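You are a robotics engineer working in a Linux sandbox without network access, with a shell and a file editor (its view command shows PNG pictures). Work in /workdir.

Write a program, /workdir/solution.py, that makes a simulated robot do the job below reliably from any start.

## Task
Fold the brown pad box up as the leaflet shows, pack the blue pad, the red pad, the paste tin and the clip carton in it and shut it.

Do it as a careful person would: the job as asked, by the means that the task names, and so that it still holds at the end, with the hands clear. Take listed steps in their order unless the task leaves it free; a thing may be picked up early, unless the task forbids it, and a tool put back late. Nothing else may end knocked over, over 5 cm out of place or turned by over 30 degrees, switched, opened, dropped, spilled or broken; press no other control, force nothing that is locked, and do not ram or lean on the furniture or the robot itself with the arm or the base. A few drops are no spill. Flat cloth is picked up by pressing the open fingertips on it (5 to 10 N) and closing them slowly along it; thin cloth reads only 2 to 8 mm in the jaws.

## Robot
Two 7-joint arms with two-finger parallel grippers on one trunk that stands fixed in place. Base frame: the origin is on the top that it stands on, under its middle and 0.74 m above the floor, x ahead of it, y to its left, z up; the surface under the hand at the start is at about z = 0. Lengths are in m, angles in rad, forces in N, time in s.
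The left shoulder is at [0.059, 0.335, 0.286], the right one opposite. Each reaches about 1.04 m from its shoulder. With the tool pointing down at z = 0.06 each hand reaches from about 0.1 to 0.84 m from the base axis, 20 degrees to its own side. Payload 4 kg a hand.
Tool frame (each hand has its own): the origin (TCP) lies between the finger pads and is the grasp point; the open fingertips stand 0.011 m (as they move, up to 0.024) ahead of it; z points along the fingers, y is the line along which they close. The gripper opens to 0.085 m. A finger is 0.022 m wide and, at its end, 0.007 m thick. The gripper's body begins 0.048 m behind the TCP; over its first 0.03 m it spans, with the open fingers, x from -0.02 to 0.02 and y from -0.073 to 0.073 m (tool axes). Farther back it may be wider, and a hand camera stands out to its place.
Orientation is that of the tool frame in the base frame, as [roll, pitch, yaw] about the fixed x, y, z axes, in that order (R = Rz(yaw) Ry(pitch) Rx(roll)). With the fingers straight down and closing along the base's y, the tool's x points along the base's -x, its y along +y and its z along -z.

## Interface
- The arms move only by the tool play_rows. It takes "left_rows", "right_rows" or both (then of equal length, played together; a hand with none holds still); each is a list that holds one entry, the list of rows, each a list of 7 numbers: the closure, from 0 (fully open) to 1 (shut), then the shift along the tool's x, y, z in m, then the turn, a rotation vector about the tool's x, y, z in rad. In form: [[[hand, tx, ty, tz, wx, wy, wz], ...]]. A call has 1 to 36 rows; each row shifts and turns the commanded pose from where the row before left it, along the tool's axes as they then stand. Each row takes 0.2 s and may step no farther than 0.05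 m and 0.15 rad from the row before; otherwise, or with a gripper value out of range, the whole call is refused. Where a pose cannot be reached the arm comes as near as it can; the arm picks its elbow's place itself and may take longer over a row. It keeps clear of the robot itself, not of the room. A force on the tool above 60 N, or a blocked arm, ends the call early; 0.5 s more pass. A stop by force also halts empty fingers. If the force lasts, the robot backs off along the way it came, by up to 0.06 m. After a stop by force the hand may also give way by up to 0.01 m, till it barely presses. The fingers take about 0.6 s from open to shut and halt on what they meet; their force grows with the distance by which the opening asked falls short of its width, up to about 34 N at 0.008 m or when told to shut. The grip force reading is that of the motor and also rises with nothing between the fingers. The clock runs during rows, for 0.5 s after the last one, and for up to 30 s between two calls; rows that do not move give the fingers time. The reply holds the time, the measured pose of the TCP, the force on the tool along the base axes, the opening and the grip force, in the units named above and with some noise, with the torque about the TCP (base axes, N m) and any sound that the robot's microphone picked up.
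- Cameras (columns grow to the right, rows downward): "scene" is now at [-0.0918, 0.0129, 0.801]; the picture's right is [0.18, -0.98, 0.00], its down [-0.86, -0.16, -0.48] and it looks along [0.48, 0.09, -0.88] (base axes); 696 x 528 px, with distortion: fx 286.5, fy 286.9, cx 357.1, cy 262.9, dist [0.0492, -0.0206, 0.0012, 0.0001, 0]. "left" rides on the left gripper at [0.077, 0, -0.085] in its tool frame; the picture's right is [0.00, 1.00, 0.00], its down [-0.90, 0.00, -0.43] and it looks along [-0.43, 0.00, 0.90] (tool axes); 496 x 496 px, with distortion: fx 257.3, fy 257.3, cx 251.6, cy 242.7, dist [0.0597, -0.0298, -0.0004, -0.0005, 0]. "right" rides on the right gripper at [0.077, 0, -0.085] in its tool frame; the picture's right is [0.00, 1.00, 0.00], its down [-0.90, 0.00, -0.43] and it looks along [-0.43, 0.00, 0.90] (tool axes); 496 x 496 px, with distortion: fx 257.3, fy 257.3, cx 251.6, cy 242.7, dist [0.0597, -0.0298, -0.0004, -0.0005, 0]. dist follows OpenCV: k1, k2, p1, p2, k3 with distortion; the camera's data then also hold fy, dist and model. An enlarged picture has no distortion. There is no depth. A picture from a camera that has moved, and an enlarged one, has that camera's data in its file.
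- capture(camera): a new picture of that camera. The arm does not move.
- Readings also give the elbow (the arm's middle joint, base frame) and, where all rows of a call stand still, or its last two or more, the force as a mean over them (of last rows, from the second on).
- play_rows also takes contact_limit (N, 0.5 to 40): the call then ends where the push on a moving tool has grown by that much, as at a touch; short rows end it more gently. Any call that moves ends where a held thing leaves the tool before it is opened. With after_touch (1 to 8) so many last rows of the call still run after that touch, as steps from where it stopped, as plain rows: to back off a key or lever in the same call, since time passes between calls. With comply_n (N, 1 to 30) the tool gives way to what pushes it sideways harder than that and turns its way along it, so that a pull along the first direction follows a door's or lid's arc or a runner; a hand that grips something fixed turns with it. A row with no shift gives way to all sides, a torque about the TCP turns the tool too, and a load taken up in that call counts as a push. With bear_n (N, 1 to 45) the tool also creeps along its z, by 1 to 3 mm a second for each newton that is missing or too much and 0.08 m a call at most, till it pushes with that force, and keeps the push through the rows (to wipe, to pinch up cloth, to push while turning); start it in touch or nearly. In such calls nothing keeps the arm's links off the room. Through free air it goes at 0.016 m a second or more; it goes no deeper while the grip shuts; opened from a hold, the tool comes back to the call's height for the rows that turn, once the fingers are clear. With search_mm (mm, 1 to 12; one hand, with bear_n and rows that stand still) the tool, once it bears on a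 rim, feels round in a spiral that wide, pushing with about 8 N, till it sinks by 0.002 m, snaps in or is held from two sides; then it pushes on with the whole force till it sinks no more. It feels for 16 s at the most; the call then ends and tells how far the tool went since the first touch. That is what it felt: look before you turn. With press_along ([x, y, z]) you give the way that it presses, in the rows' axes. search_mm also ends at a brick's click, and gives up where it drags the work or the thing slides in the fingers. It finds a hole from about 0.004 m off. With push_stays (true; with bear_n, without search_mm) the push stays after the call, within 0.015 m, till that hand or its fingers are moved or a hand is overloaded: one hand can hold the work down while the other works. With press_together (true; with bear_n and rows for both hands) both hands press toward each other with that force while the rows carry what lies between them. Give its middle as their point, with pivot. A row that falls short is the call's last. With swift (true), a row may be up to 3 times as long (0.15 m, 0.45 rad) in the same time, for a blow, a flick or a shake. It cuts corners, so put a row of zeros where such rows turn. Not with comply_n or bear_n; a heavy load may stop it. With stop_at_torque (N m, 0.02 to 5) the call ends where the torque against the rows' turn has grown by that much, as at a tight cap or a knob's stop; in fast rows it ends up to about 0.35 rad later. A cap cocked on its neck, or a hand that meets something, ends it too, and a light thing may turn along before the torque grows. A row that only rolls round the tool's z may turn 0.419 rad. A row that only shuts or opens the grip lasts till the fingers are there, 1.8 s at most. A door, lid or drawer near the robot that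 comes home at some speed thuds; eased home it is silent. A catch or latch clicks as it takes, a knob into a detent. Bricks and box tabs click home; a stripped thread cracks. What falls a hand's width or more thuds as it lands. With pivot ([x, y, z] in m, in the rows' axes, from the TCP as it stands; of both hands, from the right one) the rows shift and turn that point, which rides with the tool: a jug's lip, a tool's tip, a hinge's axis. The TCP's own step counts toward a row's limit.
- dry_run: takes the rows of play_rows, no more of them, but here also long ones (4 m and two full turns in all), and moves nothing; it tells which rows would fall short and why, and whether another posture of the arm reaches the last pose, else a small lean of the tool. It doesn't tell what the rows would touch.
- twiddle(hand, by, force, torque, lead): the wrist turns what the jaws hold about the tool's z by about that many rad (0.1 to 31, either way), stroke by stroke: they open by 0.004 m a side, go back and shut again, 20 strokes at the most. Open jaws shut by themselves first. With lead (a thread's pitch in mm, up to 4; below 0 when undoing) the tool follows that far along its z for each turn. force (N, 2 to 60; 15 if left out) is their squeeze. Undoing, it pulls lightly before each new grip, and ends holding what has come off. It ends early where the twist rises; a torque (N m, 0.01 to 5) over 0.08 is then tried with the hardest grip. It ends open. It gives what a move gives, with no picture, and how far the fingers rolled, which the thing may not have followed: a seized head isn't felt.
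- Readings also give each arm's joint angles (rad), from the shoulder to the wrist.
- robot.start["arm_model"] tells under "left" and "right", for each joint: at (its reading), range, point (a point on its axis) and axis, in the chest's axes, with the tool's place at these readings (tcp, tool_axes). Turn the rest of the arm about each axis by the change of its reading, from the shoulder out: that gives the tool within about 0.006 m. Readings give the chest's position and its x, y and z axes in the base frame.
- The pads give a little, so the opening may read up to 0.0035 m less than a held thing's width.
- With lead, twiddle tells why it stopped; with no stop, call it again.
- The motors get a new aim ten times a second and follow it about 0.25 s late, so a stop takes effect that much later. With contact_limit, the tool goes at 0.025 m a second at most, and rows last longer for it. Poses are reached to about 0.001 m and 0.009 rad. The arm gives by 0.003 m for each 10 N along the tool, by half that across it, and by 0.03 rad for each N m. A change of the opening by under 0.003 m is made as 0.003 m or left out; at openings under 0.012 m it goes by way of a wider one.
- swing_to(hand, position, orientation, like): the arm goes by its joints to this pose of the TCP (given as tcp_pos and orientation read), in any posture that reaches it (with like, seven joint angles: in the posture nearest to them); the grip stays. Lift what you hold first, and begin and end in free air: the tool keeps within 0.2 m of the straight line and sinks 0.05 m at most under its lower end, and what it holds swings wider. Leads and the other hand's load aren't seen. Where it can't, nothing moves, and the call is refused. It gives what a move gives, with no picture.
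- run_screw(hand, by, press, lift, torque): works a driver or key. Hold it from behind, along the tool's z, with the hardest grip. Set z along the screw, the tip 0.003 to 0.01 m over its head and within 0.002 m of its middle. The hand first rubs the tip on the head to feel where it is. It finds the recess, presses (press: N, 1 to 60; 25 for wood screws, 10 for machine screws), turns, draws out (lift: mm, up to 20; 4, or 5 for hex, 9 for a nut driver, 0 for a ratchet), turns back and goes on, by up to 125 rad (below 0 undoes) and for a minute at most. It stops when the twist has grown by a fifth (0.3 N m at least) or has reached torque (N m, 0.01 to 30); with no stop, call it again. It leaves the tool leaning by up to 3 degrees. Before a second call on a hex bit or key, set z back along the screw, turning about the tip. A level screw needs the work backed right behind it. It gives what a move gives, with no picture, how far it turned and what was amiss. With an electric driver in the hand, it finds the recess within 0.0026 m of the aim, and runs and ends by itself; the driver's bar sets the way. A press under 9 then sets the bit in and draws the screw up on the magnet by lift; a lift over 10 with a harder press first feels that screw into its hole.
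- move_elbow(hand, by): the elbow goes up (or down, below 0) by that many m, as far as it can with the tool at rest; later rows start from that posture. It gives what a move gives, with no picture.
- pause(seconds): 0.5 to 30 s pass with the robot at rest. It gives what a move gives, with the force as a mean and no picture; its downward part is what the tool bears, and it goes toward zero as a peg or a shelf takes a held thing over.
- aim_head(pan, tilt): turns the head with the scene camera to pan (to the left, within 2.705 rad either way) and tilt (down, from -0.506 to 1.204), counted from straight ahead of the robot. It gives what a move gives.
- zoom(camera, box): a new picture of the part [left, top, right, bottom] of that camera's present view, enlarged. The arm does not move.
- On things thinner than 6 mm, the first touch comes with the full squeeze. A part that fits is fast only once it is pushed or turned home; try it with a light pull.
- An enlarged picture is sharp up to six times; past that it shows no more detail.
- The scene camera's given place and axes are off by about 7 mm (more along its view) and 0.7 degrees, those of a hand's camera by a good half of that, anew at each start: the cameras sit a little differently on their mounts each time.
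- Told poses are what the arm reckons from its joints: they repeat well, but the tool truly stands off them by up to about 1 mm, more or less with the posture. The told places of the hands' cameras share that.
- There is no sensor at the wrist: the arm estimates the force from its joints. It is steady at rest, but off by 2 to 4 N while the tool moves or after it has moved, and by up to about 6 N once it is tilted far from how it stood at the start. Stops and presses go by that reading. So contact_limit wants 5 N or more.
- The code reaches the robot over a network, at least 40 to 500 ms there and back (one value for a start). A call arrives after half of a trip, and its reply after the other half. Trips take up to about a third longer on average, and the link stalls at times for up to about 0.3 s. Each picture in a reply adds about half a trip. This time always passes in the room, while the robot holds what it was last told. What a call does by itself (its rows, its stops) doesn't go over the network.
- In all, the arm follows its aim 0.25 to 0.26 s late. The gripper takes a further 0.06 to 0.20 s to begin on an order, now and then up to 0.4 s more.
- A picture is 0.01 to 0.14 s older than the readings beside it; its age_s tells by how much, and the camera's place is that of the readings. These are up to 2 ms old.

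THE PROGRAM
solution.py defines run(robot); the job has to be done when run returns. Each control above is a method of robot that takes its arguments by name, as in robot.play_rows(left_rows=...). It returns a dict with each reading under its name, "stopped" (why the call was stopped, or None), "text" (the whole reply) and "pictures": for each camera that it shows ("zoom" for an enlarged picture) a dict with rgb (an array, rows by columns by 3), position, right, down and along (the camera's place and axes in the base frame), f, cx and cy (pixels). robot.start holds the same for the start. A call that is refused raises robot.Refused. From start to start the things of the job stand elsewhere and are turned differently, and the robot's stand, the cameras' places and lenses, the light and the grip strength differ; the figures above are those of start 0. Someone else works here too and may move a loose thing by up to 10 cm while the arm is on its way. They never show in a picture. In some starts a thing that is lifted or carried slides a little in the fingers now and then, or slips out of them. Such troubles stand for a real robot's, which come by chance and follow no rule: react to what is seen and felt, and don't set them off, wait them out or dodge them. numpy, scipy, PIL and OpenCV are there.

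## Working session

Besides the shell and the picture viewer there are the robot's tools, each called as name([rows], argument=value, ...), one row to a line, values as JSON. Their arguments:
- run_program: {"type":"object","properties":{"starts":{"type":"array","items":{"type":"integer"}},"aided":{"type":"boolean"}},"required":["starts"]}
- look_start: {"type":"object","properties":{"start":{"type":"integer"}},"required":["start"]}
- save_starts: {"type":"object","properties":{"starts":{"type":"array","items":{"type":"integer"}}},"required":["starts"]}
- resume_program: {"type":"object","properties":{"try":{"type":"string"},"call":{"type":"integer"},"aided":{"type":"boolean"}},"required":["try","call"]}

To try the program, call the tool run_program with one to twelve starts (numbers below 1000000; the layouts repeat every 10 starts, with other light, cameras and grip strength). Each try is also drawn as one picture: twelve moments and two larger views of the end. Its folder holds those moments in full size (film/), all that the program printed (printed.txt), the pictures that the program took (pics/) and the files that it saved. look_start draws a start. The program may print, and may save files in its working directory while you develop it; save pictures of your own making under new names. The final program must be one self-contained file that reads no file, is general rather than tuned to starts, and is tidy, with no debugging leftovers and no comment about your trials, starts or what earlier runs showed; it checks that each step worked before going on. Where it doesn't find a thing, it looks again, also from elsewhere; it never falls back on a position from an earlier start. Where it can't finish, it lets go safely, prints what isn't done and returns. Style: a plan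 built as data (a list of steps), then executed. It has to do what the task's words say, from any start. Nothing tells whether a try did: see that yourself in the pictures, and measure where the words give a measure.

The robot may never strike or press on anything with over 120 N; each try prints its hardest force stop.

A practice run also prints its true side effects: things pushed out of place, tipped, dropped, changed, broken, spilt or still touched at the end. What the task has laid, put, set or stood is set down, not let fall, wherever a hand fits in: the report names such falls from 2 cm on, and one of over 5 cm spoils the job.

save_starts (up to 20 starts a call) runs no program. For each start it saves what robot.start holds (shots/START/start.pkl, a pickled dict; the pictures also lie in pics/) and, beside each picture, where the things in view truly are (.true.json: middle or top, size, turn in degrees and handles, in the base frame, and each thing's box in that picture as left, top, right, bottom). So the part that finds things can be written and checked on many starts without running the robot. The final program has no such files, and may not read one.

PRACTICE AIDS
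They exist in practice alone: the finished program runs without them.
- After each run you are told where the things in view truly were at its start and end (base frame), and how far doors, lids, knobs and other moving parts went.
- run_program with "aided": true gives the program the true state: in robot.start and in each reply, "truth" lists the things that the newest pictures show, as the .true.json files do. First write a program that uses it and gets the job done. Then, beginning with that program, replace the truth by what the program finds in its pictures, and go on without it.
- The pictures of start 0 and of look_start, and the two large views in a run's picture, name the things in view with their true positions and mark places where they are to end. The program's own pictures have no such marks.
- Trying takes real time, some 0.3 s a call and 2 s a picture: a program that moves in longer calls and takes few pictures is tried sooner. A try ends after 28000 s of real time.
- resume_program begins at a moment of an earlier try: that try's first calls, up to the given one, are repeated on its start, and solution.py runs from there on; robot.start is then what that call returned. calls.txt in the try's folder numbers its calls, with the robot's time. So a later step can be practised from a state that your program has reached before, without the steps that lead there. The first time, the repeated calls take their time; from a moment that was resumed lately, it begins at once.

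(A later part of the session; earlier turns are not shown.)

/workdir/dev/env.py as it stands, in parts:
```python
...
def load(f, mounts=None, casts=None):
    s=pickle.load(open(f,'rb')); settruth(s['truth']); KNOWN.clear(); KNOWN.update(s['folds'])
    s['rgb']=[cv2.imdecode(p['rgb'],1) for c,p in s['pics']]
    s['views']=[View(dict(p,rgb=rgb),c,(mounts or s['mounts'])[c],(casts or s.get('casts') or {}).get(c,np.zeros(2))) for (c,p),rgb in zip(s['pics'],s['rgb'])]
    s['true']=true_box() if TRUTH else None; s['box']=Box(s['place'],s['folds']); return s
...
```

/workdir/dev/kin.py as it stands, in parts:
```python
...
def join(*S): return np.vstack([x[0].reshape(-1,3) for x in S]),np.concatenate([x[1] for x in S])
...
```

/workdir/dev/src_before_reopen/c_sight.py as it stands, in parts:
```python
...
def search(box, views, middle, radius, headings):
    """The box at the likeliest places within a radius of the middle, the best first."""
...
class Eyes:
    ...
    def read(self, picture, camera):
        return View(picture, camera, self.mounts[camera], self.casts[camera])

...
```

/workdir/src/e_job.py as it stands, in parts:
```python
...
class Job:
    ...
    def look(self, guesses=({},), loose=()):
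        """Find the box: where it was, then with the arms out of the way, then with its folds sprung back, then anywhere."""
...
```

```bash
cd /workdir && sed -n '/^== 6/,/^== 10/p' runs/081_start167/printed.txt | grep -v "THING\|refused\|room" | sed 's/lS.. rS.. //' | cut -c1-170 | head -90
```

```text
== 6 crease the top of the front wall #270
  costs ['1.3', '1.3', '1.3']
   right z[ 0.    0.47 -0.88] x[-1.  0.  0.] 0 c0.7 left z[-0.   -0.26 -0.97] x[ 0.   1.  -0.3] (-0.04, 0) c0.6
  sett1349 lfe73 rfe73 lbe83 rbe81 | lag [0 0 0] F [-1  1  0] w0 | -0.224 -0.278 -44 #278 450s
  foll1460 lfe73 rfe73 lbe83 rbe81 | lag [8 0 2] F [24 -3  7] w0 | -0.230 -0.277 -44 #285 456s
  foll1460 R2 I2 lfe73 rfe73 lbe83 rbe81 | lag [9 0 0] F [25 -4  1] w0 | -0.234 -0.274 -43 #286 457s
  foll1460 F1 R2 I2 lfe73 rfe73 lbe83 rbe81 | lag [7 0 0] F [18 -3  2] w0 | -0.234 -0.274 -43 #287 458s
  foll1460 F4 R6 I6 lfe73 rfe73 lbe83 rbe81 | lag [6 0 0] F [18 -1  4] w0 | -0.234 -0.274 -43 #288 459s
  foll1460 F10 R9 I8 lfe73 rfe73 lbe83 rbe81 | lag [4 0 0] F [14 -1  3] w0 | -0.234 -0.274 -43 #289 460s
  foll1460 F6 R32 I15 lfe73 rfe73 lbe83 rbe81 | lag [4 0 1] F [12 -2  6] w0 | -0.234 -0.274 -43 #290 462s
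   beyond -0.003
  foll1460 R11 lfe73 rfe73 lbe83 rbe81 | lag [0 0 0] F [2 0 2] w0 | -0.234 -0.275 -43 #291 463s
  foll1460 F9 R34 I102 lfe77 rfe77 lbe83 rbe81 | lag [2 0 2] F [6 1 3] w0 | -0.234 -0.275 -43 #292 466s
  foll1460 R15 I51 lfe77 rfe73 lbe83 rbe81 | lag [0 0 0] F [-2  0  1] w0 | -0.234 -0.275 -43 #293 468s
   SEE 0.79 err [-0.6 -0.3 -0.1] moved 0.011 | [15, 50, 0] 340 | [65, 0, -4] 327 | [64, 0, -4] 327 | [15, 51, 0] 342 #298
  REST    R15 I51 lfe73 rfe73 lbe83 rbe81 | lag [0 0 0] F [ 2 -1  2] w0 | -0.229 -0.275 -43 #298 470s
== 7 raise the front wall #298
  costs ['2.3', '2.3', '2.4']
   right z[ 0.    0.26 -0.97] x[-0.  -1.  -0.3] -0.06 c0.5 left z[-0.   -0.26 -0.97] x[-1.  0. -0.] (-0.02, 0.025) c0.6
  sett1349 R15 I51 lfe73 rfe73 lbe83 rbe81 | lag [ 0  0 -1] F [1 0 0] w0 | -0.229 -0.275 -43 #306 492s
  work1591 R15 I51 lfe73 rfe73 lbe83 rbe81 | lag [0 1 0] F [ 1 -1  3] w56 | -0.230 -0.276 -43 #313 498s
  work1592 R21 I70 lfe73 rfe73 lbe83 rbe81 | lag [ 4 -1  0] F [12 -2  2] w3 | -0.231 -0.276 -43 #314 500s
  work1593 F93 R10 I4 lfe101 rfe101 lbe83 rbe81 | lag [ 3 -1  4] F [ 8 -5 11] w3 | -0.231 -0.276 -43 #315 504s
  work1594 F59 R13 I27 lfe80 rfe80 lbe83 rbe81 | lag [ 1 -1  3] F [ 4 -4  7] w3 | -0.231 -0.276 -43 #316 505s
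   SEE 0.76 err [-0.6 -0.4 -0.5] moved 0.002 | [41, -3, 53] 394 #322
  REST    F44 R14 I28 lfe74 rfe73 lbe83 rbe81 | lag [0 0 0] F [-1  0  0] w41 | -0.230 -0.275 -43 #322 508s
== 8 roll it over the ears till its tabs sit in the slots #322
  costs ['1.8', '1.9', '1.9']
   right z[ 0.    0.47 -0.88] x[-0.  -0.9 -0.5] -0.03 c0.9 left z[-0.18 -0.18 -0.97] x[-0.7  0.7 -0. ] (-0.045, 0.03) c0.5
  sett1349 F44 R14 I28 lfe74 rfe73 lbe83 rbe81 | lag [ 0  0 -1] F [1 1 1] w0 | -0.230 -0.275 -43 #331 525s
  work1675 F44 R14 I28 lfe73 rfe73 lbe83 rbe81 | lag [0 0 0] F [ 0 -3  2] w85 | -0.231 -0.277 -43 #338 531s
  work1677 F61 R14 I28 lfe80 rfe79 lbe83 rbe81 | lag [1 0 0] F [ 4 -1  1] w85 | -0.231 -0.277 -43 #339 532s
  work1677 F92 R14 I28 lfe96 rfe96 lbe83 rbe81 | lag [ 2  0 -1] F [10  0 -3] w85 | -0.232 -0.278 -43 #340 534s
  work1677 F86 R10 I44 lfe88 rfe88 lbe83 rbe81 | lag [ 3 -1  2] F [ 6 -5  6] w50 | -0.233 -0.277 -44 #341 536s
  work1677 F82 R7 I69 lfe87 rfe87 lbe83 rbe81 | lag [ 3 -1  3] F [12 -2 10] w46 | -0.233 -0.277 -44 #342 538s
  work1677 F84 R6 I81 lfe90 rfe92 lbe83 rbe81 | lag [0 0 8] F [ 3 -1 29] w43 | -0.234 -0.277 -44 #343 540s
  work1677 F85 R6 I87 lfe92 rfe94 lbe83 rbe81 | lag [-2  0 15] F [-1  2 44] w42 | -0.234 -0.278 -44 #344 542s
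  work1677 F90 R7 I94 lfe98 rfe100 lbe83 rbe81 | lag [-6 -1 18] F [-8  2 51] w43 | -0.234 -0.278 -44 #345 543s
  work1678 F87 R12 I120 lfe89 rfe89 lbe83 rbe81 | lag [-4 -1  0] F [-8  1  1] w35 | -0.233 -0.279 -43 #346 545s
  work1683 F87 R11 I121 lfe89 rfe89 lbe83 rbe81 | lag [-6 -1 -1] F [-11   2   1] w35 | -0.231 -0.282 -43 #347 546s
  work1683 F88 R12 I123 lfe89 rfe89 lbe83 rbe81 | lag [-6  2 -2] F [-15   5   0] w34 | -0.229 -0.287 -42 #348 548s
  work1683 F88 R12 I124 lfe89 rfe89 lbe83 rbe81 | lag [-8  4 -3] F [-20   9   0] w33 | -0.227 -0.291 -42 #349 549s
  work1683 F88 R13 I125 lfe89 rfe89 lbe83 rbe81 | lag [-9  4 -3] F [-21   9   1] w32 | -0.224 -0.297 -42 #350 551s
  work1683 F88 R12 I127 lfe89 rfe89 lbe83 rbe81 | lag [-10   5  -2] F [-20  10   1] w31 | -0.222 -0.302 -42 #351 552s
  work1683 F89 R14 I130 lfe89 rfe89 lbe83 rbe81 | lag [-9  4 -2] F [-20  11   3] w28 | -0.220 -0.307 -43 #352 554s
  work1686 F91 R29 I132 B2 lfe90 rfe90 lbe82 rbe81 | lag [ 7 -7  0] F [ 18 -13   3] w20 | -0.229 -0.291 -43 #353 556s
   SEE 0.71 err [-0.8 -0.1 -0.5] moved 0.015 | [89, 84, 101] 312 | [89, 84, 101] 310 #360
  REST    F49 R15 I77 lfe83 rfe82 lbe82 rbe81 | lag [ 0 -1 -1] F [ 2 -2  0] w85 | -0.228 -0.290 -43 #360 561s
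== 9 fold the left wing of the lid up #360
  costs ['1.4', '1.5', '1.5']
   left z[-0.47  0.   -0.88] x[0. 1. 0.] 0.012 c1.0 right z[-0.18  0.18 -0.97] x[-0.7 -0.7 -0. ] (-0.18, -0.06) c0.4
  sett1349  | lag [0 1 0] F [ 0 -3  2] w0 | -0.228 -0.290 -43 #368 576s
  foll1460  | lag [-1  7  2] F [ 2 16  8] w0 | -0.229 -0.291 -43 #374 582s
  foll1460  | lag [-2  7 -2] F [ 2 14  1] w0 | -0.230 -0.291 -43 #375 583s
  foll1460  | lag [-2  6 -2] F [ 1 13  0] w0 | -0.230 -0.291 -43 #376 584s
  foll1460 lW12 | lag [-1  6 -3] F [ 0 11 -2] w0 | -0.230 -0.291 -43 #377 585s
  foll1460 lW29 | lag [-2  8 -2] F [ 1 15  1] w0 | -0.231 -0.291 -43 #378 586s
  foll1460 lW56 | lag [-2  3  0] F [0 9 2] w0 | -0.231 -0.291 -43 #379 587s
   beyond -0.003
  foll1460 lW25 | lag [0 0 0] F [0 1 0] w0 | -0.231 -0.291 -43 #380 588s
  foll1460 lW154 | lag [0 0 1] F [0 3 2] w0 | -0.231 -0.291 -43 #381 592s
  foll1460 lW95 | lag [0 1 1] F [ 1 -1 -2] w0 | -0.231 -0.291 -43 #387 598s
   SEE 0.73 err [-2.1 -0.3 -0. ] moved 0.003 | [97] 207 | [100] 202 | [97] 206 #392
  REST    lW95 | lag [0 1 0] F [ 0 -1 -1] w0 | -0.229 -0.291 -43 #392 600s
== 10 fold the right wing of the lid up #392
```

```bash
cd /workdir && cat > dev/top.py <<'EOF'
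import glob,re,sys,numpy as np
for f in sorted(sum([glob.glob(f'/workdir/runs/{r}*/printed.txt') for r in sys.argv[1:]],[])):
    t=open(f).read()
    m=re.search(r'== 6.*?REST[^\n]*',t,re.S)
    if not m: continue
    out=[];p0=None
    for l in m[0].split('\n'):
        if 'lag [' in l:
            g=lambda k:(re.search(r' '+k+r'(-?\d+)',l.split('|')[0]) or [0,'0'])[1]
            p=np.array(l.split('|')[2].split()[:3],float)
            if p0 is None: p0=p
            d=(p-p0)[:2]@[np.cos(np.radians(p0[2])),np.sin(np.radians(p0[2]))]*1000
            out.append((f"{g('F')}/{g('R')}/{g('I')}",round(d)))
        if 'beyond' in l: b=l.split()[-1][:7]
    z=re.search(r'z\[([^\]]*)\].*?z\[([^\]]*)\].*?(\([^)]*\))',m[0])
    print(f.split('/')[3][:3],f.split('/')[3][-3:],' '.join(o[0] for o in out[-7:]),'| slid',out[-4][1],'b',b,'|',' '.join(z[2].split()),z[3])
EOF
python3 dev/top.py 081 078 075 074 073 072 068 067 066 | cut -c1-170
```

```text
067 100 3/9/8 8/13/12 0/49/16 0/20/0 9/122/10 0/62/3 0/62/3 | slid 2 b 0.003 | 0. 0. -1. (-0.04, -0.035)
068 103 3/7/6 8/11/10 2/41/15 0/16/1 9/122/10 0/62/3 0/62/3 | slid 1 b 0.00280 | -0. -0.26 -0.97 (-0.04, 0)
068 109 3/9/9 8/13/12 2/46/15 0/13/0 9/124/8 1/63/2 0/63/1 | slid 2 b 0.00046 | 0.18 -0.18 -0.97 (-0.04, -0.035)
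068 118 4/6/6 8/11/10 2/42/15 0/16/0 8/123/9 0/63/1 0/63/1 | slid 1 b 0.00205 | 0. 0. -1. (-0.04, 0.035)
068 122 4/7/6 8/11/10 3/42/15 0/16/0 8/125/9 0/63/1 0/63/1 | slid 2 b 0.003 | 0. 0. -1. (-0.04, -0.035)
068 131 4/7/7 8/12/11 0/16/-1 0/16/-1 9/120/9 0/62/2 0/62/2 | slid 3 b 0.00229 | 0. 0. -1. (-0.04, -0.035)
068 139 4/8/7 9/11/10 2/44/15 0/18/0 9/121/9 0/61/1 0/61/1 | slid 1 b 0.003 | 0. 0. -1. (-0.04, -0.035)
075 140 5/6/5 9/10/9 4/36/16 0/13/1 8/125/10 0/64/3 0/64/3 | slid 2 b 0.003 | 0. 0. -1. (-0.04, -0.035)
075 141 3/8/8 9/12/11 4/40/15 0/14/0 8/123/9 1/62/1 1/62/1 | slid 3 b 0.00229 | 0.26 -0. -0.97 (-0.04, -0.035)
075 143 4/6/5 8/10/9 2/41/15 0/16/0 8/124/9 0/63/1 0/63/1 | slid 1 b 0.00223 | -0. -0.26 -0.97 (-0.04, 0)
075 145 4/6/6 8/11/10 2/42/15 0/17/0 8/123/9 0/63/1 0/62/1 | slid 1 b 0.00216 | -0. -0.26 -0.97 (-0.04, 0)
075 147 4/7/6 9/10/10 2/41/15 0/16/1 8/122/10 0/62/2 0/62/2 | slid 0 b 0.00239 | -0. -0.26 -0.97 (-0.04, 0)
075 148 4/6/6 8/11/10 3/38/15 0/15/1 8/123/10 0/62/2 0/62/2 | slid 1 b 0.00293 | 0. 0. -1. (-0.04, 0.035)
078 152 5/6/6 8/12/11 1/44/15 0/18/0 8/124/8 0/64/1 0/64/1 | slid 2 b 0.003 | 0. 0. -1. (-0.04, -0.035)Traceback (most recent call last):
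  File "/workdir/dev/top.py", line 16, in <module>
    print(f.split('/')[3][:3],f.split('/')[3][-3:],' '.join(o[0] for o in out[-7:]),'| slid',out[-4][1],'b',b,'|',' '.join(z[2].split()),z[3])
                                                                                             ~~~^^^^
IndexError: list index out of range
```

```bash
cd /workdir && sed -i 's/^    z=re.search/    if len(out)<4: continue\n    z=re.search/' dev/top.py && python3 dev/top.py 078 081 | cut -c1-170; for s in 163 165 167 168; do sed -n '/^== 0/,/^== 2/p;/^== 6/,/^== 7/p' runs/081_start$s/printed.txt | grep -A1 "sett" | grep -v "^--" | sed 's/lS.. rS.. //; s/lfe.*rbe.. //' | cut -c1-120| grep -v SEE; done; sed -n '/^== 6/,/^== 7/p' runs/081_start167/printed.txt | grep -c .;  sed -n '272,290p' runs/081_start167/calls.txt | tr '\n' ';'
```

```text
078 152 5/6/6 8/12/11 1/44/15 0/18/0 8/124/8 0/64/1 0/64/1 | slid 2 b 0.003 | 0. 0. -1. (-0.04, -0.035)
078 155 4/6/6 7/12/11 0/16/0 0/11/0 11/115/12 1/57/5 0/57/5 | slid -8 b -0.003 | -0.18 -0.18 -0.97 (-0.04, 0)
078 156 4/6/6 8/12/11 2/45/15 0/18/2 8/123/10 0/63/3 0/63/3 | slid 2 b 0.003 | 0. 0. -1. (-0.04, -0.035)
078 158 4/6/6 8/11/10 4/38/15 0/14/1 8/122/10 0/62/3 0/61/2 | slid 1 b 0.00214 | 0. 0. -1. (-0.04, 0.035)
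081 161 3/8/8 8/12/11 2/44/15 0/16/0 9/122/9 0/62/1 0/62/1 | slid 2 b 0.00099 | 0.26 -0. -0.97 (-0.04, -0.035)
081 162 5/7/6 9/12/11 4/46/14 0/19/0 10/120/9 0/60/1 0/60/1 | slid -9 b -0.0028 | -0. -0.26 -0.97 (-0.04, 0)
081 163 1/9/8 7/12/11 0/43/16 0/17/3 8/122/11 0/61/4 0/61/4 | slid 1 b 0.00220 | -0. -0.26 -0.97 (-0.04, 0)
081 164 5/6/5 9/10/9 6/35/15 0/13/0 8/124/9 0/63/1 0/63/1 | slid 2 b 0.003 | 0. 0. -1. (-0.04, -0.035)
081 165 4/6/6 8/11/10 2/39/15 0/15/0 8/124/9 0/63/1 0/63/1 | slid 1 b 0.00269 | -0. -0.26 -0.97 (-0.04, 0)
081 166 4/6/6 8/12/11 2/44/15 0/18/1 8/124/9 0/63/2 0/63/2 | slid 4 b 0.003 | 0. 0. -1. (-0.04, -0.035)
081 167 4/6/6 10/9/8 6/32/15 0/11/0 9/34/102 0/15/51 0/15/51 | slid -9 b -0.003 | -0. -0.26 -0.97 (-0.04, 0)
081 168 4/6/5 10/9/8 5/34/15 0/12/0 9/120/12 0/61/4 0/61/4 | slid 2 b 0.00292 | 0. 0. -1. (-0.04, 0.035)
  sett1349  | lag [0 0 0] F [2 0 0] w0 | -0.089 -0.224 -77 #252 398s
  sett1349  | lag [0 0 0] F [-2  0  0] w0 | -0.089 -0.224 -77 #255 401s
  drag     | lag [0 1 4] F [-1  3  8] w0 | -0.154 -0.299 -94 #257 409s
  sett1349  | lag [0 0 0] F [0 1 3] w0 | -0.154 -0.299 -94 #270 421s
  sett1349  | lag [ 0  1 -1] F [-2  0  0] w0 | -0.154 -0.299 -94 #273 424s
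  drag     | lag [ 0 -1  5] F [-3  0 10] w0 | -0.192 -0.288 -113 #275 430s
  sett1349  | lag [ 0 -1  0] F [0 0 2] w0 | -0.192 -0.287 -113 #288 441s
  sett1349  | lag [-1  1  0] F [-2 -1  1] w0 | -0.192 -0.287 -113 #291 444s
  drag     | lag [ 1 -3  5] F [-2 -5 11] w0 | -0.197 -0.282 -116 #293 447s
  sett1349  | lag [0 0 0] F [2 2 1] w0 | -0.197 -0.281 -117 #306 459s
  foll1460  | lag [-1  6  2] F [ 2 17  7] w0 | -0.202 -0.283 -117 #314 466s
  sett1349 lS83 lfe-18 lbe-20 | lag [0 0 0] F [-1  0  2] w0 | -0.203 -0.281 -116 #342 503s
  foll1460 lS83 lfe-18 lbe-20 | lag [ 0 -8  3] F [  0 -13   3] w0 | -0.203 -0.286 -117 #350 511s
  sett1349 | lag [0 0 0] F [2 1 0] w0 | -0.199 -0.278 -90 #501 718s
  foll1460 | lag [14 -1  3] F [26 -1  4] w0 | -0.200 -0.280 -90 #508 724s
  sett1349  | lag [0 0 0] F [ 0  0 -1] w0 | -0.191 -0.289 -112 #316 564s
  sett1349  | lag [0 0 0] F [1 0 0] w0 | -0.191 -0.289 -112 #318 567s
  drag     | lag [ 1 -1  3] F [-2 -4  7] w0 | -0.198 -0.280 -116 #320 571s
  sett1349  | lag [ 0 -1  0] F [-1 -1  1] w0 | -0.198 -0.280 -117 #333 585s
  foll1460  | lag [-1  5  2] F [ 2 18  8] w0 | -0.203 -0.282 -116 #341 594s
  sett1349 lS84 lfe-18 lbe-20 | lag [0 0 0] F [-2 -2  1] w0 | -0.204 -0.280 -116 #368 635s
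  foll1460 lS84 lfe-18 lbe-20 | lag [ 1 -7  3] F [  1 -13   3] w0 | -0.204 -0.283 -116 #375 643s
  sett1349 | lag [-1  1 -1] F [-3 -1  1] w0 | -0.201 -0.277 -90 #532 889s
  foll1460 | lag [14 -1  3] F [30 -2  5] w0 | -0.202 -0.279 -90 #539 897s
  sett1349  | lag [0 1 0] F [ 1 -1  3] w0 | -0.143 -0.222 -47 #115 238s
  foll1460  | lag [1 8 2] F [ 1 15  8] w0 | -0.143 -0.222 -47 #120 243s
  sett1349 lS86 lfe-36 lbe-36 | lag [ 0  0 -1] F [1 0 1] w0 | -0.144 -0.222 -47 #146 277s
  foll1460 lS86 lfe-36 lbe-36 | lag [ 0 -9  2] F [  0 -17   6] w0 | -0.144 -0.223 -47 #152 282s
  sett1349 | lag [0 0 0] F [-1  1  0] w0 | -0.224 -0.278 -44 #278 450s
  foll1460 | lag [8 0 2] F [24 -3  7] w0 | -0.230 -0.277 -44 #285 456s
  sett1349  | lag [0 0 0] F [ 2 -1 -1] w0 | 0.016 -0.166 -58 #248 424s
  sett1349  | lag [1 0 0] F [ 1 -1  3] w0 | 0.016 -0.166 -58 #250 426s
   STOP stopped in row 2 (left hand): the force on the tool changed by as much as was asked; the commanded pose now lies
  sett1349  | lag [0 0 0] F [ 1 -3  0] w0 | 0.010 -0.168 -60 #265 444s
  sett1349  | lag [0 0 0] F [ 2 -1  2] w0 | 0.009 -0.169 -59 #267 447s
   STOP stopped in row 3 (left hand): the force on the tool changed by as much as was asked; the commanded pose now lies
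  sett1349  | lag [0 0 0] F [ 1 -2  0] w0 | 0.002 -0.171 -62 #282 467s
  sett1349  | lag [1 0 0] F [1 0 3] w0 | 0.002 -0.171 -62 #285 471s
   STOP stopped in row 3 (left hand): the force on the tool changed by as much as was asked; the commanded pose now lies
  sett1349  | lag [ 0  0 -1] F [1 0 0] w0 | -0.008 -0.176 -65 #302 497s
  sett1349  | lag [1 0 0] F [ 1 -2  3] w0 | -0.008 -0.176 -65 #304 500s
  drag     | lag [-1  0  3] F [-3  2  6] w0 | -0.065 -0.224 -76 #307 511s
  sett1349  | lag [0 0 0] F [1 0 4] w0 | -0.065 -0.224 -76 #369 625s
  sett1349  | lag [-1  0  0] F [ 1 -1  0] w0 | -0.065 -0.224 -76 #371 628s
  drag     | lag [1 0 1] F [1 4 6] w0 | -0.138 -0.278 -99 #375 640s
  sett1349  | lag [0 0 0] F [ 3 -2  0] w0 | -0.138 -0.278 -99 #392 663s
  sett1349  | lag [0 1 0] F [ 1 -1  2] w0 | -0.138 -0.278 -99 #397 669s
  drag     | lag [0 4 6] F [-2  3 10] w0 | -0.210 -0.279 -116 #399 675s
  sett1349  | lag [ 0  0 -1] F [0 0 0] w0 | -0.211 -0.279 -116 #412 692s
  sett1349  | lag [0 1 0] F [2 1 1] w0 | -0.211 -0.279 -116 #414 695s
  drag     | lag [0 0 3] F [ 0 -1  9] w0 | -0.222 -0.277 -119 #416 698s
  sett1349  | lag [0 0 0] F [ 2  0 -1] w0 | -0.223 -0.277 -119 #437 742s
  foll1460  | lag [0 6 2] F [ 4 17  8] w0 | -0.227 -0.278 -119 #445 752s
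  sett1349 lS86 lfe-19 lbe-22 | lag [0 0 0] F [1 0 1] w0 | -0.227 -0.276 -118 #472 796s
  foll1460 lS86 lfe-19 lbe-22 | lag [ 0 -7  3] F [  2 -13   5] w0 | -0.228 -0.281 -119 #480 806s
  sett1349 | lag [-1  0 -1] F [1 0 0] w0 | -0.202 -0.278 -106 #614 1027s
  foll1460 | lag [13  0  3] F [28  1  2] w0 | -0.203 -0.280 -106 #621 1036s
17
272 446.9 s swing_to;273 447.7 s play_rows;274 447.8 s dry_run;275 447.9 s capture;276 448.0 s capture;277 448.2 s zoom;278 449.9 s play_rows;279 451.0 s play_rows;280 452.0 s play_rows;281 453.0 s play_rows;282 453.8 s play_rows;283 453.8 s zoom;284 454.0 s capture;285 456.4 s play_rows;286 457.4 s play_rows;287 458.4 s play_rows;288 459.4 s play_rows;289 460.5 s play_rows;290 461.9 s play_rows;
```

```bash
cd /workdir && cat > dev/top2.py <<'EOF'
import glob,re,sys,pickle,numpy as np
for f in sorted(sum([glob.glob(f'/workdir/runs/{r}*/printed.txt') for r in sys.argv[1:]],[])):
    t=open(f).read()
    m=re.search(r'== 6.*?REST[^\n]*',t,re.S)
    if not m or 'beyond' not in m[0]: continue
    L=[l for l in m[0].split('\n')]
    k=max(i for i,l in enumerate(L) if 'sett' in l)
    ps=[np.array(l.split('|')[2].split()[:3],float) for l in L[k:] if 'lag [' in l]
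    if len(ps)<5: continue
    d=[round((p-ps[0])[:2]@[np.cos(np.radians(ps[0][2])),np.sin(np.radians(ps[0][2]))]*1000) for p in ps]
    n=int(re.search(r'#(\d+)',L[k])[1])
    z=[l for l in L[:k] if ' z[' in l][-1]; hz=re.search(r'c[\d.]+ (\w+) (z.*) c',z)
    g=[g for g in sorted(glob.glob(f[:-11]+'snap_*look.pkl')) if int(g.split('snap_')[1][:4])>n]
    r=pickle.load(open(g[0],'rb'))['reading'] if g else None
    h=hz[1]
    print(f.split('/')[3][-3:],d[1:4],d[-1],h,' '.join(hz[2].split()),'yaw',ps[0][2], r and (np.round(r[h+'_contact_force']), round(r[h+'_tcp_pos'][2]*1000,1), round(r[h+'_gripper_width']*1000,1), r[h+'_grip_force']))
EOF
python3 dev/top2.py 068 075 078 081 | cut -c1-170
```

```text
103 [2, 1, 1] 1 left z[-0. -0.26 -0.97] x[-0. -1. 0.3] (-0.04, 0) yaw -90.0 (array([ 6., 14., 39.]), 27.1, 0.0, 18.8)
109 [1, 1, 1] 1 left z[ 0.18 -0.18 -0.97] x[-0.7 0.7 -0.3] (-0.04, -0.035) yaw -42.0 (array([-7., 12., 40.]), 27.7, 0.0, 20.1)
118 [2, 1, 1] 1 left z[ 0. 0. -1.] x[-1. 0. 0.] (-0.04, 0.035) yaw -105.0 (array([ 6., 13., 37.]), 26.5, 0.0, 16.1)
122 [2, 2, 2] 2 left z[ 0. 0. -1.] x[0. 1. 0.] (-0.04, -0.035) yaw -44.0 (array([-7., 13., 38.]), 26.0, 0.0, 30.0)
131 [3, 3, 3] 3 left z[ 0. 0. -1.] x[0. 1. 0.] (-0.04, -0.035) yaw -43.0 (array([-6., 12., 38.]), 26.4, 0.0, 22.6)
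139 [2, 1, 1] 1 left z[ 0. 0. -1.] x[0. 1. 0.] (-0.04, -0.035) yaw -43.0 (array([-8., 10., 37.]), 26.3, 0.0, 26.1)
140 [2, 2, 2] 2 left z[ 0. 0. -1.] x[0. 1. 0.] (-0.04, -0.035) yaw -44.0 (array([-6., 11., 37.]), 25.9, 0.0, 13.6)
141 [3, 3, 2] 2 left z[ 0.26 -0. -0.97] x[-1. 0. -0.3] (-0.04, -0.035) yaw -43.0 (array([-3., 10., 36.]), 27.6, 0.0, 17.6)
143 [2, 1, 1] 1 left z[-0. -0.26 -0.97] x[-0. -1. 0.3] (-0.04, 0) yaw -90.0 (array([ 7., 14., 40.]), 28.1, 0.0, 11.1)
145 [2, 1, 1] 1 left z[-0. -0.26 -0.97] x[-0. -1. 0.3] (-0.04, 0) yaw -90.0 (array([ 6., 13., 37.]), 28.1, 0.0, 13.8)
147 [1, 0, 0] 0 left z[-0. -0.26 -0.97] x[-0. -1. 0.3] (-0.04, 0) yaw -90.0 (array([ 5., 12., 38.]), 28.9, 0.0, 35.1)
148 [2, 1, 1] 1 left z[ 0. 0. -1.] x[-1. 0. 0.] (-0.04, 0.035) yaw -105.0 (array([ 7., 12., 39.]), 26.1, 0.0, 10.6)
152 [2, 2, 2] 1 left z[ 0. 0. -1.] x[0. 1. 0.] (-0.04, -0.035) yaw -44.0 (array([-8., 14., 41.]), 26.4, 0.0, 30.6)
155 [-4, -8, -8] -6 left z[-0.18 -0.18 -0.97] x[ 0.7 0.7 -0.3] (-0.04, 0) yaw -45.0 (array([ 6., 15., 38.]), 28.1, 0.0, 34.9)
156 [3, 3, 2] 2 left z[ 0. 0. -1.] x[0. 1. 0.] (-0.04, -0.035) yaw -42.0 (array([-7., 12., 37.]), 25.6, 0.0, 26.5)
158 [1, 1, 1] 1 left z[ 0. 0. -1.] x[-1. 0. 0.] (-0.04, 0.035) yaw -105.0 (array([ 4., 15., 37.]), 26.4, 0.0, 17.1)
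161 [1, 1, 1] 1 left z[ 0.26 -0. -0.97] x[-1. 0. -0.3] (-0.04, -0.035) yaw -44.0 (array([-6., 12., 37.]), 28.3, 0.0, 26.2)
162 [-6, -8, -9] -6 left z[-0. -0.26 -0.97] x[ 0. 1. -0.3] (-0.04, 0) yaw 56.0 (array([-7., 11., 39.]), 28.2, 0.0, 34.4)
163 [2, 1, 1] 1 left z[-0. -0.26 -0.97] x[-0. -1. 0.3] (-0.04, 0) yaw -90.0 (array([ 7., 10., 39.]), 27.9, 0.0, 11.0)
164 [2, 2, 2] 2 left z[ 0. 0. -1.] x[0. 1. 0.] (-0.04, -0.035) yaw -44.0 (array([-7., 13., 39.]), 26.4, 0.0, 18.8)
165 [2, 1, 1] 1 left z[-0. -0.26 -0.97] x[-0. -1. 0.3] (-0.04, 0) yaw -90.0 (array([ 5., 15., 38.]), 27.1, 0.0, 28.5)
166 [4, 4, 4] 4 left z[ 0. 0. -1.] x[0. 1. 0.] (-0.04, -0.035) yaw -44.0 (array([-6., 12., 38.]), 25.9, 0.0, 34.9)
167 [-5, -10, -10] -6 left z[-0. -0.26 -0.97] x[ 0. 1. -0.3] (-0.04, 0) yaw -44.0 (array([ 8., 12., 36.]), 28.4, 0.0, 27.6)
168 [2, 2, 2] 2 left z[ 0. 0. -1.] x[-1. 0. 0.] (-0.04, 0.035) yaw -106.0 (array([ 6., 12., 38.]), 26.2, 0.0, 15.3)
```

```bash
cd /workdir && for f in runs/081*/printed.txt runs/078*/printed.txt runs/075*/printed.txt runs/068*/printed.txt; do echo -n "${f:13:3}: "; sed -n '/^== 8/,/^== 9/p' $f | grep -i "click\|work168[36]\|REST" | sed 's/.*\(click\).*/CLICK/; s/^ *\(work....\|REST\) *\(F[0-9]* R[0-9]* I[0-9]*\).* \(w[0-9]*\) .*/\2 \3;/' | tail -4 | tr '\n' ' ' | cut -c1-150; echo; done; sed -n '1,40p' src/x_dev.py | cut -c1-220
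```

```text
t16: 
t16: F90 R72 I109 w9; F90 R72 I108 w9; CLICK F89 R81 I98 w35; 

t16: F90 R72 I109 w9; F90 R72 I108 w9; CLICK F89 R81 I98 w36; 

t16: F90 R72 I108 w10; F90 R73 I107 w9; CLICK F89 R81 I98 w85; 

t16: F90 R71 I109 w9; F90 R72 I108 w9; CLICK F89 R81 I98 w35; 

t16: F90 R72 I108 w9; F90 R72 I108 w9; CLICK F89 R81 I98 w35; 

t16: F90 R71 I109 w9; F90 R72 I109 w9; CLICK F89 R81 I98 w35; 

t16: F88 R12 I127 w31; F89 R14 I130 w28; F91 R29 I132 w20; F49 R15 I77 w85; 

t16: F90 R71 I109 w9; F90 R72 I108 w9; CLICK F89 R81 I98 w85; 

t16: 
t15: CLICK F89 R81 I98 w35; 

t15: CLICK F89 R81 I98 w85; 

t15: F89 R80 I99 w85; 

t15: CLICK F89 R81 I98 w35; 

t15: CLICK F89 R81 I98 w85; 

t14: CLICK F89 R81 I98 w35; 

t14: CLICK F89 R81 I98 w35; 

t14: CLICK F89 R81 I98 w35; 

t14: CLICK F89 R81 I98 w35; 

t14: CLICK F89 R81 I98 w35; 

t14: CLICK F89 R81 I98 w35; 

t10: CLICK F89 R81 I98 w85; 

t10: CLICK F89 R81 I98 w35; 

t11: CLICK F89 R81 I98 w35; 

t12: CLICK F89 R81 I98 w35; 

t13: CLICK F89 R81 I98 w35; 

t13: CLICK F89 R81 I98 w35; 

np.set_printoptions(precision=3, suppress=True, linewidth=170)
import time, sys
NAMES = {'front': 'front wall', 'rim': 'wall top', 'inner': 'inner wall', 'back': 'back wall', 'lid': 'lid', 'tuck': 'lid flap'}
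for a_, b_ in (('left', 'right'), ('right', 'left')):
    NAMES.update({a_ + ' side': b_ + ' side', a_ + ' front ear': b_ + ' front ear', a_ + ' back ear': b_ + ' back ear', a_ + ' wing': b_ + ' lid wing'})
TRUTH = {}
KNOWN = {}
MUTE = set()
class Spy:
    def __init__(s, robot):
        s._r = robot; s.Refused = robot.Refused; s.start = dict(robot.start); s.calls = 0; s.t = robot.start['t']
        if 'arm_model' not in s.start: s.start['arm_model'] = MODEL; s.start['chest position'] = [0, 0, 0.2858]
        s.note(s.start)
    def note(s, r):
        for t in r.get('truth', []) or []: TRUTH[t['name'].replace('brown pad box ', '')] = t
        if r.get('stopped'): print('   STOP', r['stopped'])
        if 't' in r: s.t = r['t']
        for l in r.get('text', '').split('\n'):
            if l and not l.startswith(('t:', 'left_', 'right_', 'chest', 'head', 'every row', 'stopped in', 'stops so far')) and 'fall short' not in l and 'joints allow' not in l and l != 'taken' and 'of its own' not in 
        return r
    def __getattr__(s, k):
        f = getattr(s._r, k)
        def g(**kw):
            s.calls += 1
            try: r = s.note(f(**kw))
            except s.Refused as e: print('   refused', k, e); raise
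            if k == 'swing_to':
                d = np.abs(np.array(r[kw['hand'] + '_joint angles']) - kw['like']).max()
                if d > 0.15: print('   swing off like by %.2f' % d, np.array(r[kw['hand'] + '_joint angles']), np.array(kw['like']))
            if k == 'pause' and 0: pass
            if k == 'dry_run' and 'fall short' in r['text']: print('   dry', r['text'][:260])
            return r
        return g
def true_box():
    t = TRUTH['brown pad box']; a = rad(t['yaw'] - 90)
    if 'left side' in TRUTH and 'right side' in TRUTH:
        l, r = np.array(TRUTH['right side']['pivot']), np.array(TRUTH['left side']['pivot'])
        b = np.arctan2(l[1] - r[1], l[0] - r[0]) - np.pi / 2
        if abs(wrap(2 * (b - a))) < rad(3): a = b
    return Box([*t['centre'][:2], a], dict(KNOWN, **{k: TRUTH[n]['now'] for k, n in NAMES.items() if n in TRUTH}))
```

```bash
cd /workdir && grep -n -m3 -B14 "hardest press" runs/081_start168/printed.txt | cut -c1-200 | head -60; sed -n '/^== 0/,/^== 1/p' runs/081_start168/printed.txt | grep "STOP\|^slide\|the " | grep -v hardest | cut -c1-250 | head -30
```

```text
468-  REST    B9 L13 T40 | lag [ 0  0 -1] F [-2  1 -2] w0 | -0.139 -0.163 45 #1081 1826s
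469-   REMEDY RaiseBack
470-  costs ['5.7', '5.7']
471-  costs ['5.7', '5.7']
472-   right z[ 0.71  0.1  -0.7 ] x[-0.7  0.1 -0.7] 1 c4.9 left z[-0.18  0.18 -0.97] x[ 0.7 -0.7 -0.3] (-0.04, 0) c0.4
473-  costs ['5.8', '6.8']
474-   right z[ 0.71  0.1  -0.7 ] x[-0.7  0.1 -0.7] 1 c4.3 left z[-0.33  0.33 -0.88] x[ 0.6 -0.6 -0.5] (0, 0.035) c1.0
475-   swing off like by 0.50 [ 0.506  0.023 -0.072  1.473  0.244  0.775 -0.52 ] [ 0.995  0.008  0.43   1.493  0.224  0.764 -0.502]
476-   swing off like by 0.62 [ 0.756  0.01  -0.346  1.44   0.279  0.674 -0.438] [ 1.37  -0.008  0.271  1.458  0.269  0.672 -0.432]
477-   swing off like by 1.85 [ 0.386  0.031 -1.229  1.396  0.291  0.572 -0.328] [ 2.233 -0.04   0.614  1.442  0.293  0.569 -0.343]
478-  sett1349 B9 L13 T40 | lag [0 0 0] F [-1  1  0] w0 | -0.139 -0.163 45 #1106 1901s
479-  work1591 L4 T40 | lag [0 0 0] F [-2 -1  4] w46 | -0.139 -0.163 45 #1112 1908s
480-  work1592 L5 T40 | lag [0 1 1] F [-2  2  2] w3 | -0.139 -0.163 45 #1113 1910s
481-    >> the right upper arm leant on something, up to 33 N
482:    >> hardest press of base, trunk or arm so far: 32 N
483-  work1593 B68 L1 T40 | lag [-1  0  1] F [-7 -2 -3] w3 | -0.139 -0.164 45 #1114 1914s
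484-    >> the right upper arm leant on something, up to 33 N
485:    >> hardest press of base, trunk or arm so far: 33 N
486-  work1594 B37 L9 T40 | lag [-1  0  0] F [-2 -2  2] w3 | -0.139 -0.164 45 #1115 1915s
487:    >> hardest press of base, trunk or arm so far: 33 N
== 0 fold the left side up #238
slide [ 0.015 -0.166  5.269] -> [-0.225 -0.275  4.189] [('left', (0.0, 0.09)), ('right', (-0.085, -0.138))]
   STOP stopped in row 2 (left hand): the force on the tool changed by as much as was asked; the commanded pose now lies on the row's line, as far along as the tool got
  a fingertip caught on the bench
slide [ 0.009 -0.169  5.243] -> [-0.225 -0.275  4.189] [('left', (0.0, 0.09)), ('right', (-0.085, -0.138))]
   STOP stopped in row 3 (left hand): the force on the tool changed by as much as was asked; the commanded pose now lies on the row's line, as far along as the tool got
  a fingertip caught on the bench
slide [ 0.002 -0.172  5.207] -> [-0.225 -0.275  4.189] [('left', (0.0, 0.09)), ('right', (-0.085, -0.138))]
   STOP stopped in row 3 (left hand): the force on the tool changed by as much as was asked; the commanded pose now lies on the row's line, as far along as the tool got
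  a fingertip caught on the bench
slide [-0.009 -0.177  5.156] -> [-0.225 -0.275  4.189] [('left', (-0.2, -0.09)), ('right', (0, -0.138))]
    >> left hand out of reach, approached as far as the arm can: row 2 (row 2: the arm would meet the other arm; short by 0.004 m and 0.0 rad)
slide [-0.066 -0.225  4.953] -> [-0.225 -0.275  4.189] [('right', (0.085, -0.09)), ('left', (-0.24, -0.07))]
    >> left hand out of reach, approached as far as the arm can: row 3 (row 3: the arm would meet the other arm; short by 0.027 m and 0.0 rad)
slide [-0.137 -0.278  4.557] -> [-0.225 -0.275  4.189] [('left', (-0.085, 0.138)), ('right', (-0.085, -0.138))]
    >> left hand out of reach, approached as far as the arm can: row 1 (row 1: the arm would meet the other arm; short by 0.026 m and 0.0 rad)
    >> left hand out of reach, approached as far as the arm can: row 1 (row 1: the arm would meet the other arm; short by 0.026 m and 0.0 rad)
    >> left hand out of reach, approached as far as the arm can: row 1 (row 1: the arm would meet the other arm; short by 0.026 m and 0.0 rad)
slide [-0.211 -0.279  4.253] -> [-0.225 -0.275  4.189] [('left', (-0.2, 0.09)), ('right', (0.085, -0.09))]
== 1 fold the right side up #463
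```

```bash
cd /workdir && for s in 164 168 161; do echo "=========== $s"; sed -n '/SABOTAGE/,$p' runs/081*start$s/printed.txt | grep -v "THING\|refused\|room\|hardest\|swing off\|costs\|tuck1808\|work159[14]\|sett\|moved 0.0.. #\| z\[" | sed 's/| lag \[[^]]*\]//; s/ w[0-9]* |/ |/; s/#.*//' | cut -c1-125 | head -${N:-50}; N=28; done
```

```text
=========== 164
SABOTAGE 0
  tuck1811 B91 L73 T46  F [0 3 6] | 0.402 -0.221 -45 
  tuck1814 B91 L84 T43  F [ 1  2 10] | 0.402 -0.221 -45 
  tuck1815 B90 L76 T42  F [0 2 3] | 0.402 -0.221 -45 
   SEE 0.73 err [-0.3 -0.5 -0.6] moved 0.011 | [78, 59, 54, 87, 101] 284 | [77, 60, 47, 100, 98] 313 | [78, 60, 47, 99, 102] 
  REST    B77 L62 T42  F [2 3 2] | 0.402 -0.221 -45 
   AGAIN
   REMEDY Reopen
  perf1722 B51 L44 T42  F [ 0  0 -1] | 0.402 -0.221 -45 
  perf1723 B2 L9 T42  F [ 2 -1 -2] | 0.402 -0.221 -45 
   SEE 0.76 err [-1.8 -1.1 -0.6] moved 0.010 | [12, 10, 44, 100, 98] 328 | [12, 11, 42, 100, 99] 331 
  REST    B9 L13 T42  F [ 2  0 -1] | 0.402 -0.221 -45 
   REMEDY RaiseBack
slide [ 0.4   -0.22   5.493] -> [ 0.375 -0.2    5.498] [('left', (-0.03, -0.119, 0.03))]
  perf1941 B9 L13 T42  F [-2  1  1] | 0.402 -0.221 -45 
  perf1943 B9 L13 T42  F [3 1 0] | 0.378 -0.204 -46 
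slide [ 0.376 -0.203  5.468] -> [ 0.375 -0.2    5.498] [('left', (-0.03, -0.119, 0.03))]
  perf1941 B9 L13 T42  F [1 1 2] | 0.378 -0.204 -46 
  perf1943 B9 L13 T42  F [-1  0  2] | 0.378 -0.204 -46 
slide [ 0.376 -0.203  5.467] -> [ 0.375 -0.2    5.498] [('left', (-0.03, -0.119, 0.03))]
  perf1941 B9 L13 T42  F [1 2 2] | 0.378 -0.203 -46 
  perf1943 B9 L13 T42  F [3 1 0] | 0.379 -0.204 -46 
slide [ 0.376 -0.203  5.468] -> [ 0.375 -0.2    5.498] [('left', (-0.03, -0.119, 0.03))]
  perf1941 B9 L13 T42  F [1 2 2] | 0.379 -0.204 -46 
  perf1943 B9 L13 T42  F [0 2 3] | 0.380 -0.204 -46 
slide [ 0.377 -0.203  5.475] -> [ 0.375 -0.2    5.498] [('left', (-0.03, -0.119, 0.03))]
  perf1941 B9 L13 T42  F [-1  2  3] | 0.380 -0.204 -46 
  perf1943 B9 L14 T42  F [-1  3  1] | 0.379 -0.204 -46 
slide [ 0.377 -0.203  5.472] -> [ 0.375 -0.2    5.498] [('left', (-0.03, -0.119, 0.03))]
  perf1941 B9 L14 T42  F [2 2 2] | 0.379 -0.204 -46 
  perf1943 B9 L14 T42  F [2 4 3] | 0.379 -0.204 -46 
slide [ 0.377 -0.203  5.473] -> [ 0.375 -0.2    5.498] [('left', (-0.03, -0.119, 0.03))]
  perf1941 B9 L14 T42  F [1 1 3] | 0.379 -0.204 -46 
  perf1943 B9 L14 T42  F [4 1 1] | 0.379 -0.204 -46 
slide [ 0.377 -0.203  5.471] -> [ 0.375 -0.2    5.498] [('left', (-0.03, -0.119, 0.03))]
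  perf1941 B9 L14 T42  F [1 3 1] | 0.379 -0.204 -46 
  perf1943 B9 L14 T42  F [2 2 1] | 0.379 -0.204 -46 
  work1592 L5 T42  F [ 2 -5  1] | 0.380 -0.207 -47 
  work1593 B66 L2 T42  F [-2 -3  0] | 0.381 -0.208 -47 
   SEE 0.76 err [-1.2 -1.3 -0.3] moved 0.004 | [17, 15, 39, 102, 96] 348 | [28, 0, 42, 103, 98] 332 | [18, 14, 39, 97, 97] 35
  REST    B18 L12 T42  F [ 1  0 -1] | 0.382 -0.209 -46 
  brin1791 B18 L13 T42  F [-1  2  0] | 0.380 -0.207 -46 
  brin1792 B64 L64 T43  F [-1  2  3] | 0.380 -0.207 -46 
  stan1844 B64 L64 T43  F [ 3 -1 -3] | 0.380 -0.207 -46 
   STOP stopped in row 10 (left hand): the force on the tool passed its limit at 63 N (the readings are from after the stop);
  brin1795 B70 L65 T43  F [-3  2  4] | 0.380 -0.208 -46 
  the left hand was stopped
   SEE 0.65 err [-0.2  1.  -0.6] moved 0.003 | [71, 48, 55, 98, 95] 190 | [82, 48, 61, 107, 100] 195 | [82, 49, 59, 110, 96] 
  REST    B70 L65 T43  F [-2  1  4] | 0.380 -0.208 -46 
   AGAIN
=========== 168
SABOTAGE 0
  tuck1811 B91 L71 T48  F [-1 -2  7] | -0.139 -0.163 45 
  tuck1814 B90 L85 T40  F [ 3 -1 14] | -0.139 -0.163 45 
  tuck1815 B90 L74 T40  F [ 0 -2  2] | -0.139 -0.163 45 
   SEE 0.74 err [-1.   0.4 -0.1] moved 0.019 | [84, 52, 13, 109, 99] 317 | [84, 50, 31, 106, 99] 337 
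  REST    B76 L60 T40  F [-1 -2  2] | -0.139 -0.163 45 
   AGAIN
   REMEDY Reopen
  perf1722 B51 L45 T40  F [-1  1  0] | -0.139 -0.163 45 
  perf1723 B2 L9 T40  F [-2  0  0] | -0.139 -0.163 45 
   SEE 0.75 err [-1.4 -0.1 -0.2] moved 0.002 | [9, 13, 39, 106, 101] 330 | [9, 13, 42, 99, 101] 345 
  REST    B9 L13 T40  F [-2  1 -2] | -0.139 -0.163 45 
   REMEDY RaiseBack
  work1592 L5 T40  F [-2  2  2] | -0.139 -0.163 45 
    >> the right upper arm leant on something, up to 33 N
  work1593 B68 L1 T40  F [-7 -2 -3] | -0.139 -0.164 45 
    >> the right upper arm leant on something, up to 33 N
    >> left hand out of reach, approached as far as the arm can: row 3 (row 3: the arm would meet the other arm; short by 0.0
   SEE 0.66 err [-1.6 -0.5 -0.1] moved 0.003 | [28, 0, 47, 99, 102] 203 | [18, 13, 46, 92, 106] 191 | [28, 0, 50, 92, 106] 19
  REST    B19 L14 T40  F [ 0 -2  0] | -0.139 -0.164 45 
    >> left hand out of reach, approached as far as the arm can: row 1 (row 1: the arm would meet the other arm; short by 0.0
    >> left hand out of reach, approached as far as the arm can: row 1 (row 1: the arm would meet the other arm; short by 0.0
    >> left hand out of reach, approached as far as the arm can: row 1 (row 1: the arm would meet the other arm; short by 0.0
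  brin1791 B19 L14 T40  F [-1 -2  1] | -0.140 -0.166 45 
  brin1792 B63 L64 T42  F [-3 -3  3] | -0.141 -0.166 44 
  stan1844 B63 L64 T42  F [-3  2 -1] | -0.141 -0.166 44 
   STOP stopped in row 10 (right hand): the force on the tool passed its limit at 64 N (the readings are from after the stop)
  brin1795 B69 L65 T42  F [-2 -2  5] | -0.140 -0.165 44 
=========== 161
SABOTAGE 0
  tuck1811 B90 L73 T46  F [2 0 1] | 0.401 -0.219 -43 
  tuck1814 B90 L84 T43  F [1 1 6] | 0.401 -0.219 -43 
  tuck1815 B90 L76 T43  F [-1  1 -1] | 0.401 -0.219 -43 
   SEE 0.75 err [1.9 0.4 0.6] moved 0.014 | [77, 60, 49, 105, 94] 306 | [76, 62, 43, 104, 94] 334 
  REST    B77 L60 T43  F [ 0  0 -2] | 0.401 -0.219 -43 
   AGAIN
   REMEDY Reopen
  perf1722 B51 L44 T43  F [0 1 2] | 0.401 -0.219 -43 
  perf1723 B2 L9 T43  F [0 1 0] | 0.401 -0.219 -43 
   SEE 0.76 err [-0.4 -0.  -0.1] moved 0.013 | [10, 13, 44, 101, 96] 338 | [10, 14, 48, 98, 97] 349 
  REST    B9 L13 T43  F [-1  2  1] | 0.401 -0.219 -43 
   REMEDY RaiseBack
slide [ 0.401 -0.219  5.527] -> [ 0.375 -0.2    5.498] [('left', (-0.03, -0.119, 0.03))]
  perf1941 B9 L13 T43  F [0 1 1] | 0.401 -0.219 -43 
  perf1943 B9 L13 T43  F [ 3  1 -2] | 0.375 -0.202 -46 
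  work1592 B1 L5 T43  F [ 2 -3  1] | 0.377 -0.205 -47 
  work1593 B67 T43  F [-4 -3 -4] | 0.377 -0.205 -47 
   SEE 0.77 err [ 0.5 -0.1  0.3] moved 0.005 | [17, 15, 43, 99, 95] 358 | [17, 15, 42, 94, 96] 351 | [28, 0, 48, 100, 97] 329
  REST    B19 L12 T43  F [0 0 1] | 0.378 -0.206 -46 
  brin1791 B19 L12 T43  F [0 1 1] | 0.378 -0.206 -46 
  brin1792 B64 L63 T44  F [0 1 0] | 0.378 -0.206 -46 
  stan1844 B66 L61 T44  F [0 0 0] | 0.378 -0.206 -46 
  brin1795 B70 L66 T44  F [-14   6  52] | 0.378 -0.206 -46 
  take1851 B80 L66 T70  F [2 1 3] | 0.378 -0.206 -46 
  brin1800 B81 L66 T70  F [ 0  1 -1] | 0.378 -0.206 -46 
  tuck1805 B81 L65 T70  F [-3  0 -1] | 0.378 -0.206 -46 
  tuck1811 B86 L81 T91  F [0 1 5] | 0.371 -0.200 -46 
```

```bash
cd /workdir && ls dev/*.py | tr '\n' ' '; grep -n "^CELLS\|^GROUND\|def scattered" -A6 src/*.py | cut -c1-200 | head -50; dmesg 2>/dev/null | tail -5; sed -n '/^def gap/,/^$/p' src/*.py
```

```text
dev/again.py dev/e1.py dev/e2.py dev/e3.py dev/e4.py dev/e5.py dev/e6.py dev/e7.py dev/e8.py dev/e9.py dev/ed.py dev/env.py dev/fake.py dev/final_v1.py dev/folds.py dev/kin.py dev/ksim.py dev/lib0.py dev/lint.py dev/maps.py dev/mkres.py dev/mo.py dev/model.py dev/mont.py dev/pano.py dev/pano2.py dev/pano3.py dev/place.py dev/place2.py dev/place3.py dev/place4.py dev/prim.py dev/probe.py dev/search.py dev/search2.py dev/slips.py dev/t.py dev/tidy.py dev/top.py dev/top2.py dev/v10.py dev/v11.py dev/v6.py dev/v8.py dev/vis.py src/a_geom.py:143:def scattered(points, places):
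src/a_geom.py-144-    """Points of the box, for many places of it."""
src/a_geom.py-145-    return points @ np.swapaxes(about(UP, places[..., 2]), -1, -2) + places[..., None, :] * [1, 1, 0]
src/a_geom.py-146-
src/a_geom.py-147-
src/a_geom.py-148-class Box:
src/a_geom.py-149-    """Where the box lies (x, y, heading of its front) and how far each crease is folded, in degrees."""
--
src/b_arm.py:115:CELLS = np.arange(-64, 64) * CELL
src/b_arm.py:116:GROUND = np.stack(np.meshgrid(CELLS, CELLS, [0.0], indexing="ij"), -1)[:, :, 0]
src/b_arm.py-117-
src/b_arm.py-118-
src/b_arm.py-119-def depth_in(mask):
src/b_arm.py-120-    """How far each cell lies inside a mask; below zero outside it."""
src/b_arm.py-121-    return (ndimage.distance_transform_edt(mask) - ndimage.distance_transform_edt(~mask)) * CELL
src/b_arm.py-122-
def gap(centres, radii, others, other_radii):
    """Smallest gap between each set of spheres (..., n, 3) and some other spheres (m, 3)."""
    if not len(others) or not len(centres):
        return np.full(centres.shape[:-2], 1.0)
    a, b = centres.reshape(-1, 3).astype(np.float32), others.astype(np.float32)
    square = (a * a).sum(1)[:, None] + (b * b).sum(1) - 2 * a @ b.T
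    nearest = (np.sqrt(np.maximum(square, 0)) - np.float32(other_radii)).min(1)
    return (nearest.reshape(centres.shape[:-1]) - radii).min(-1)
```

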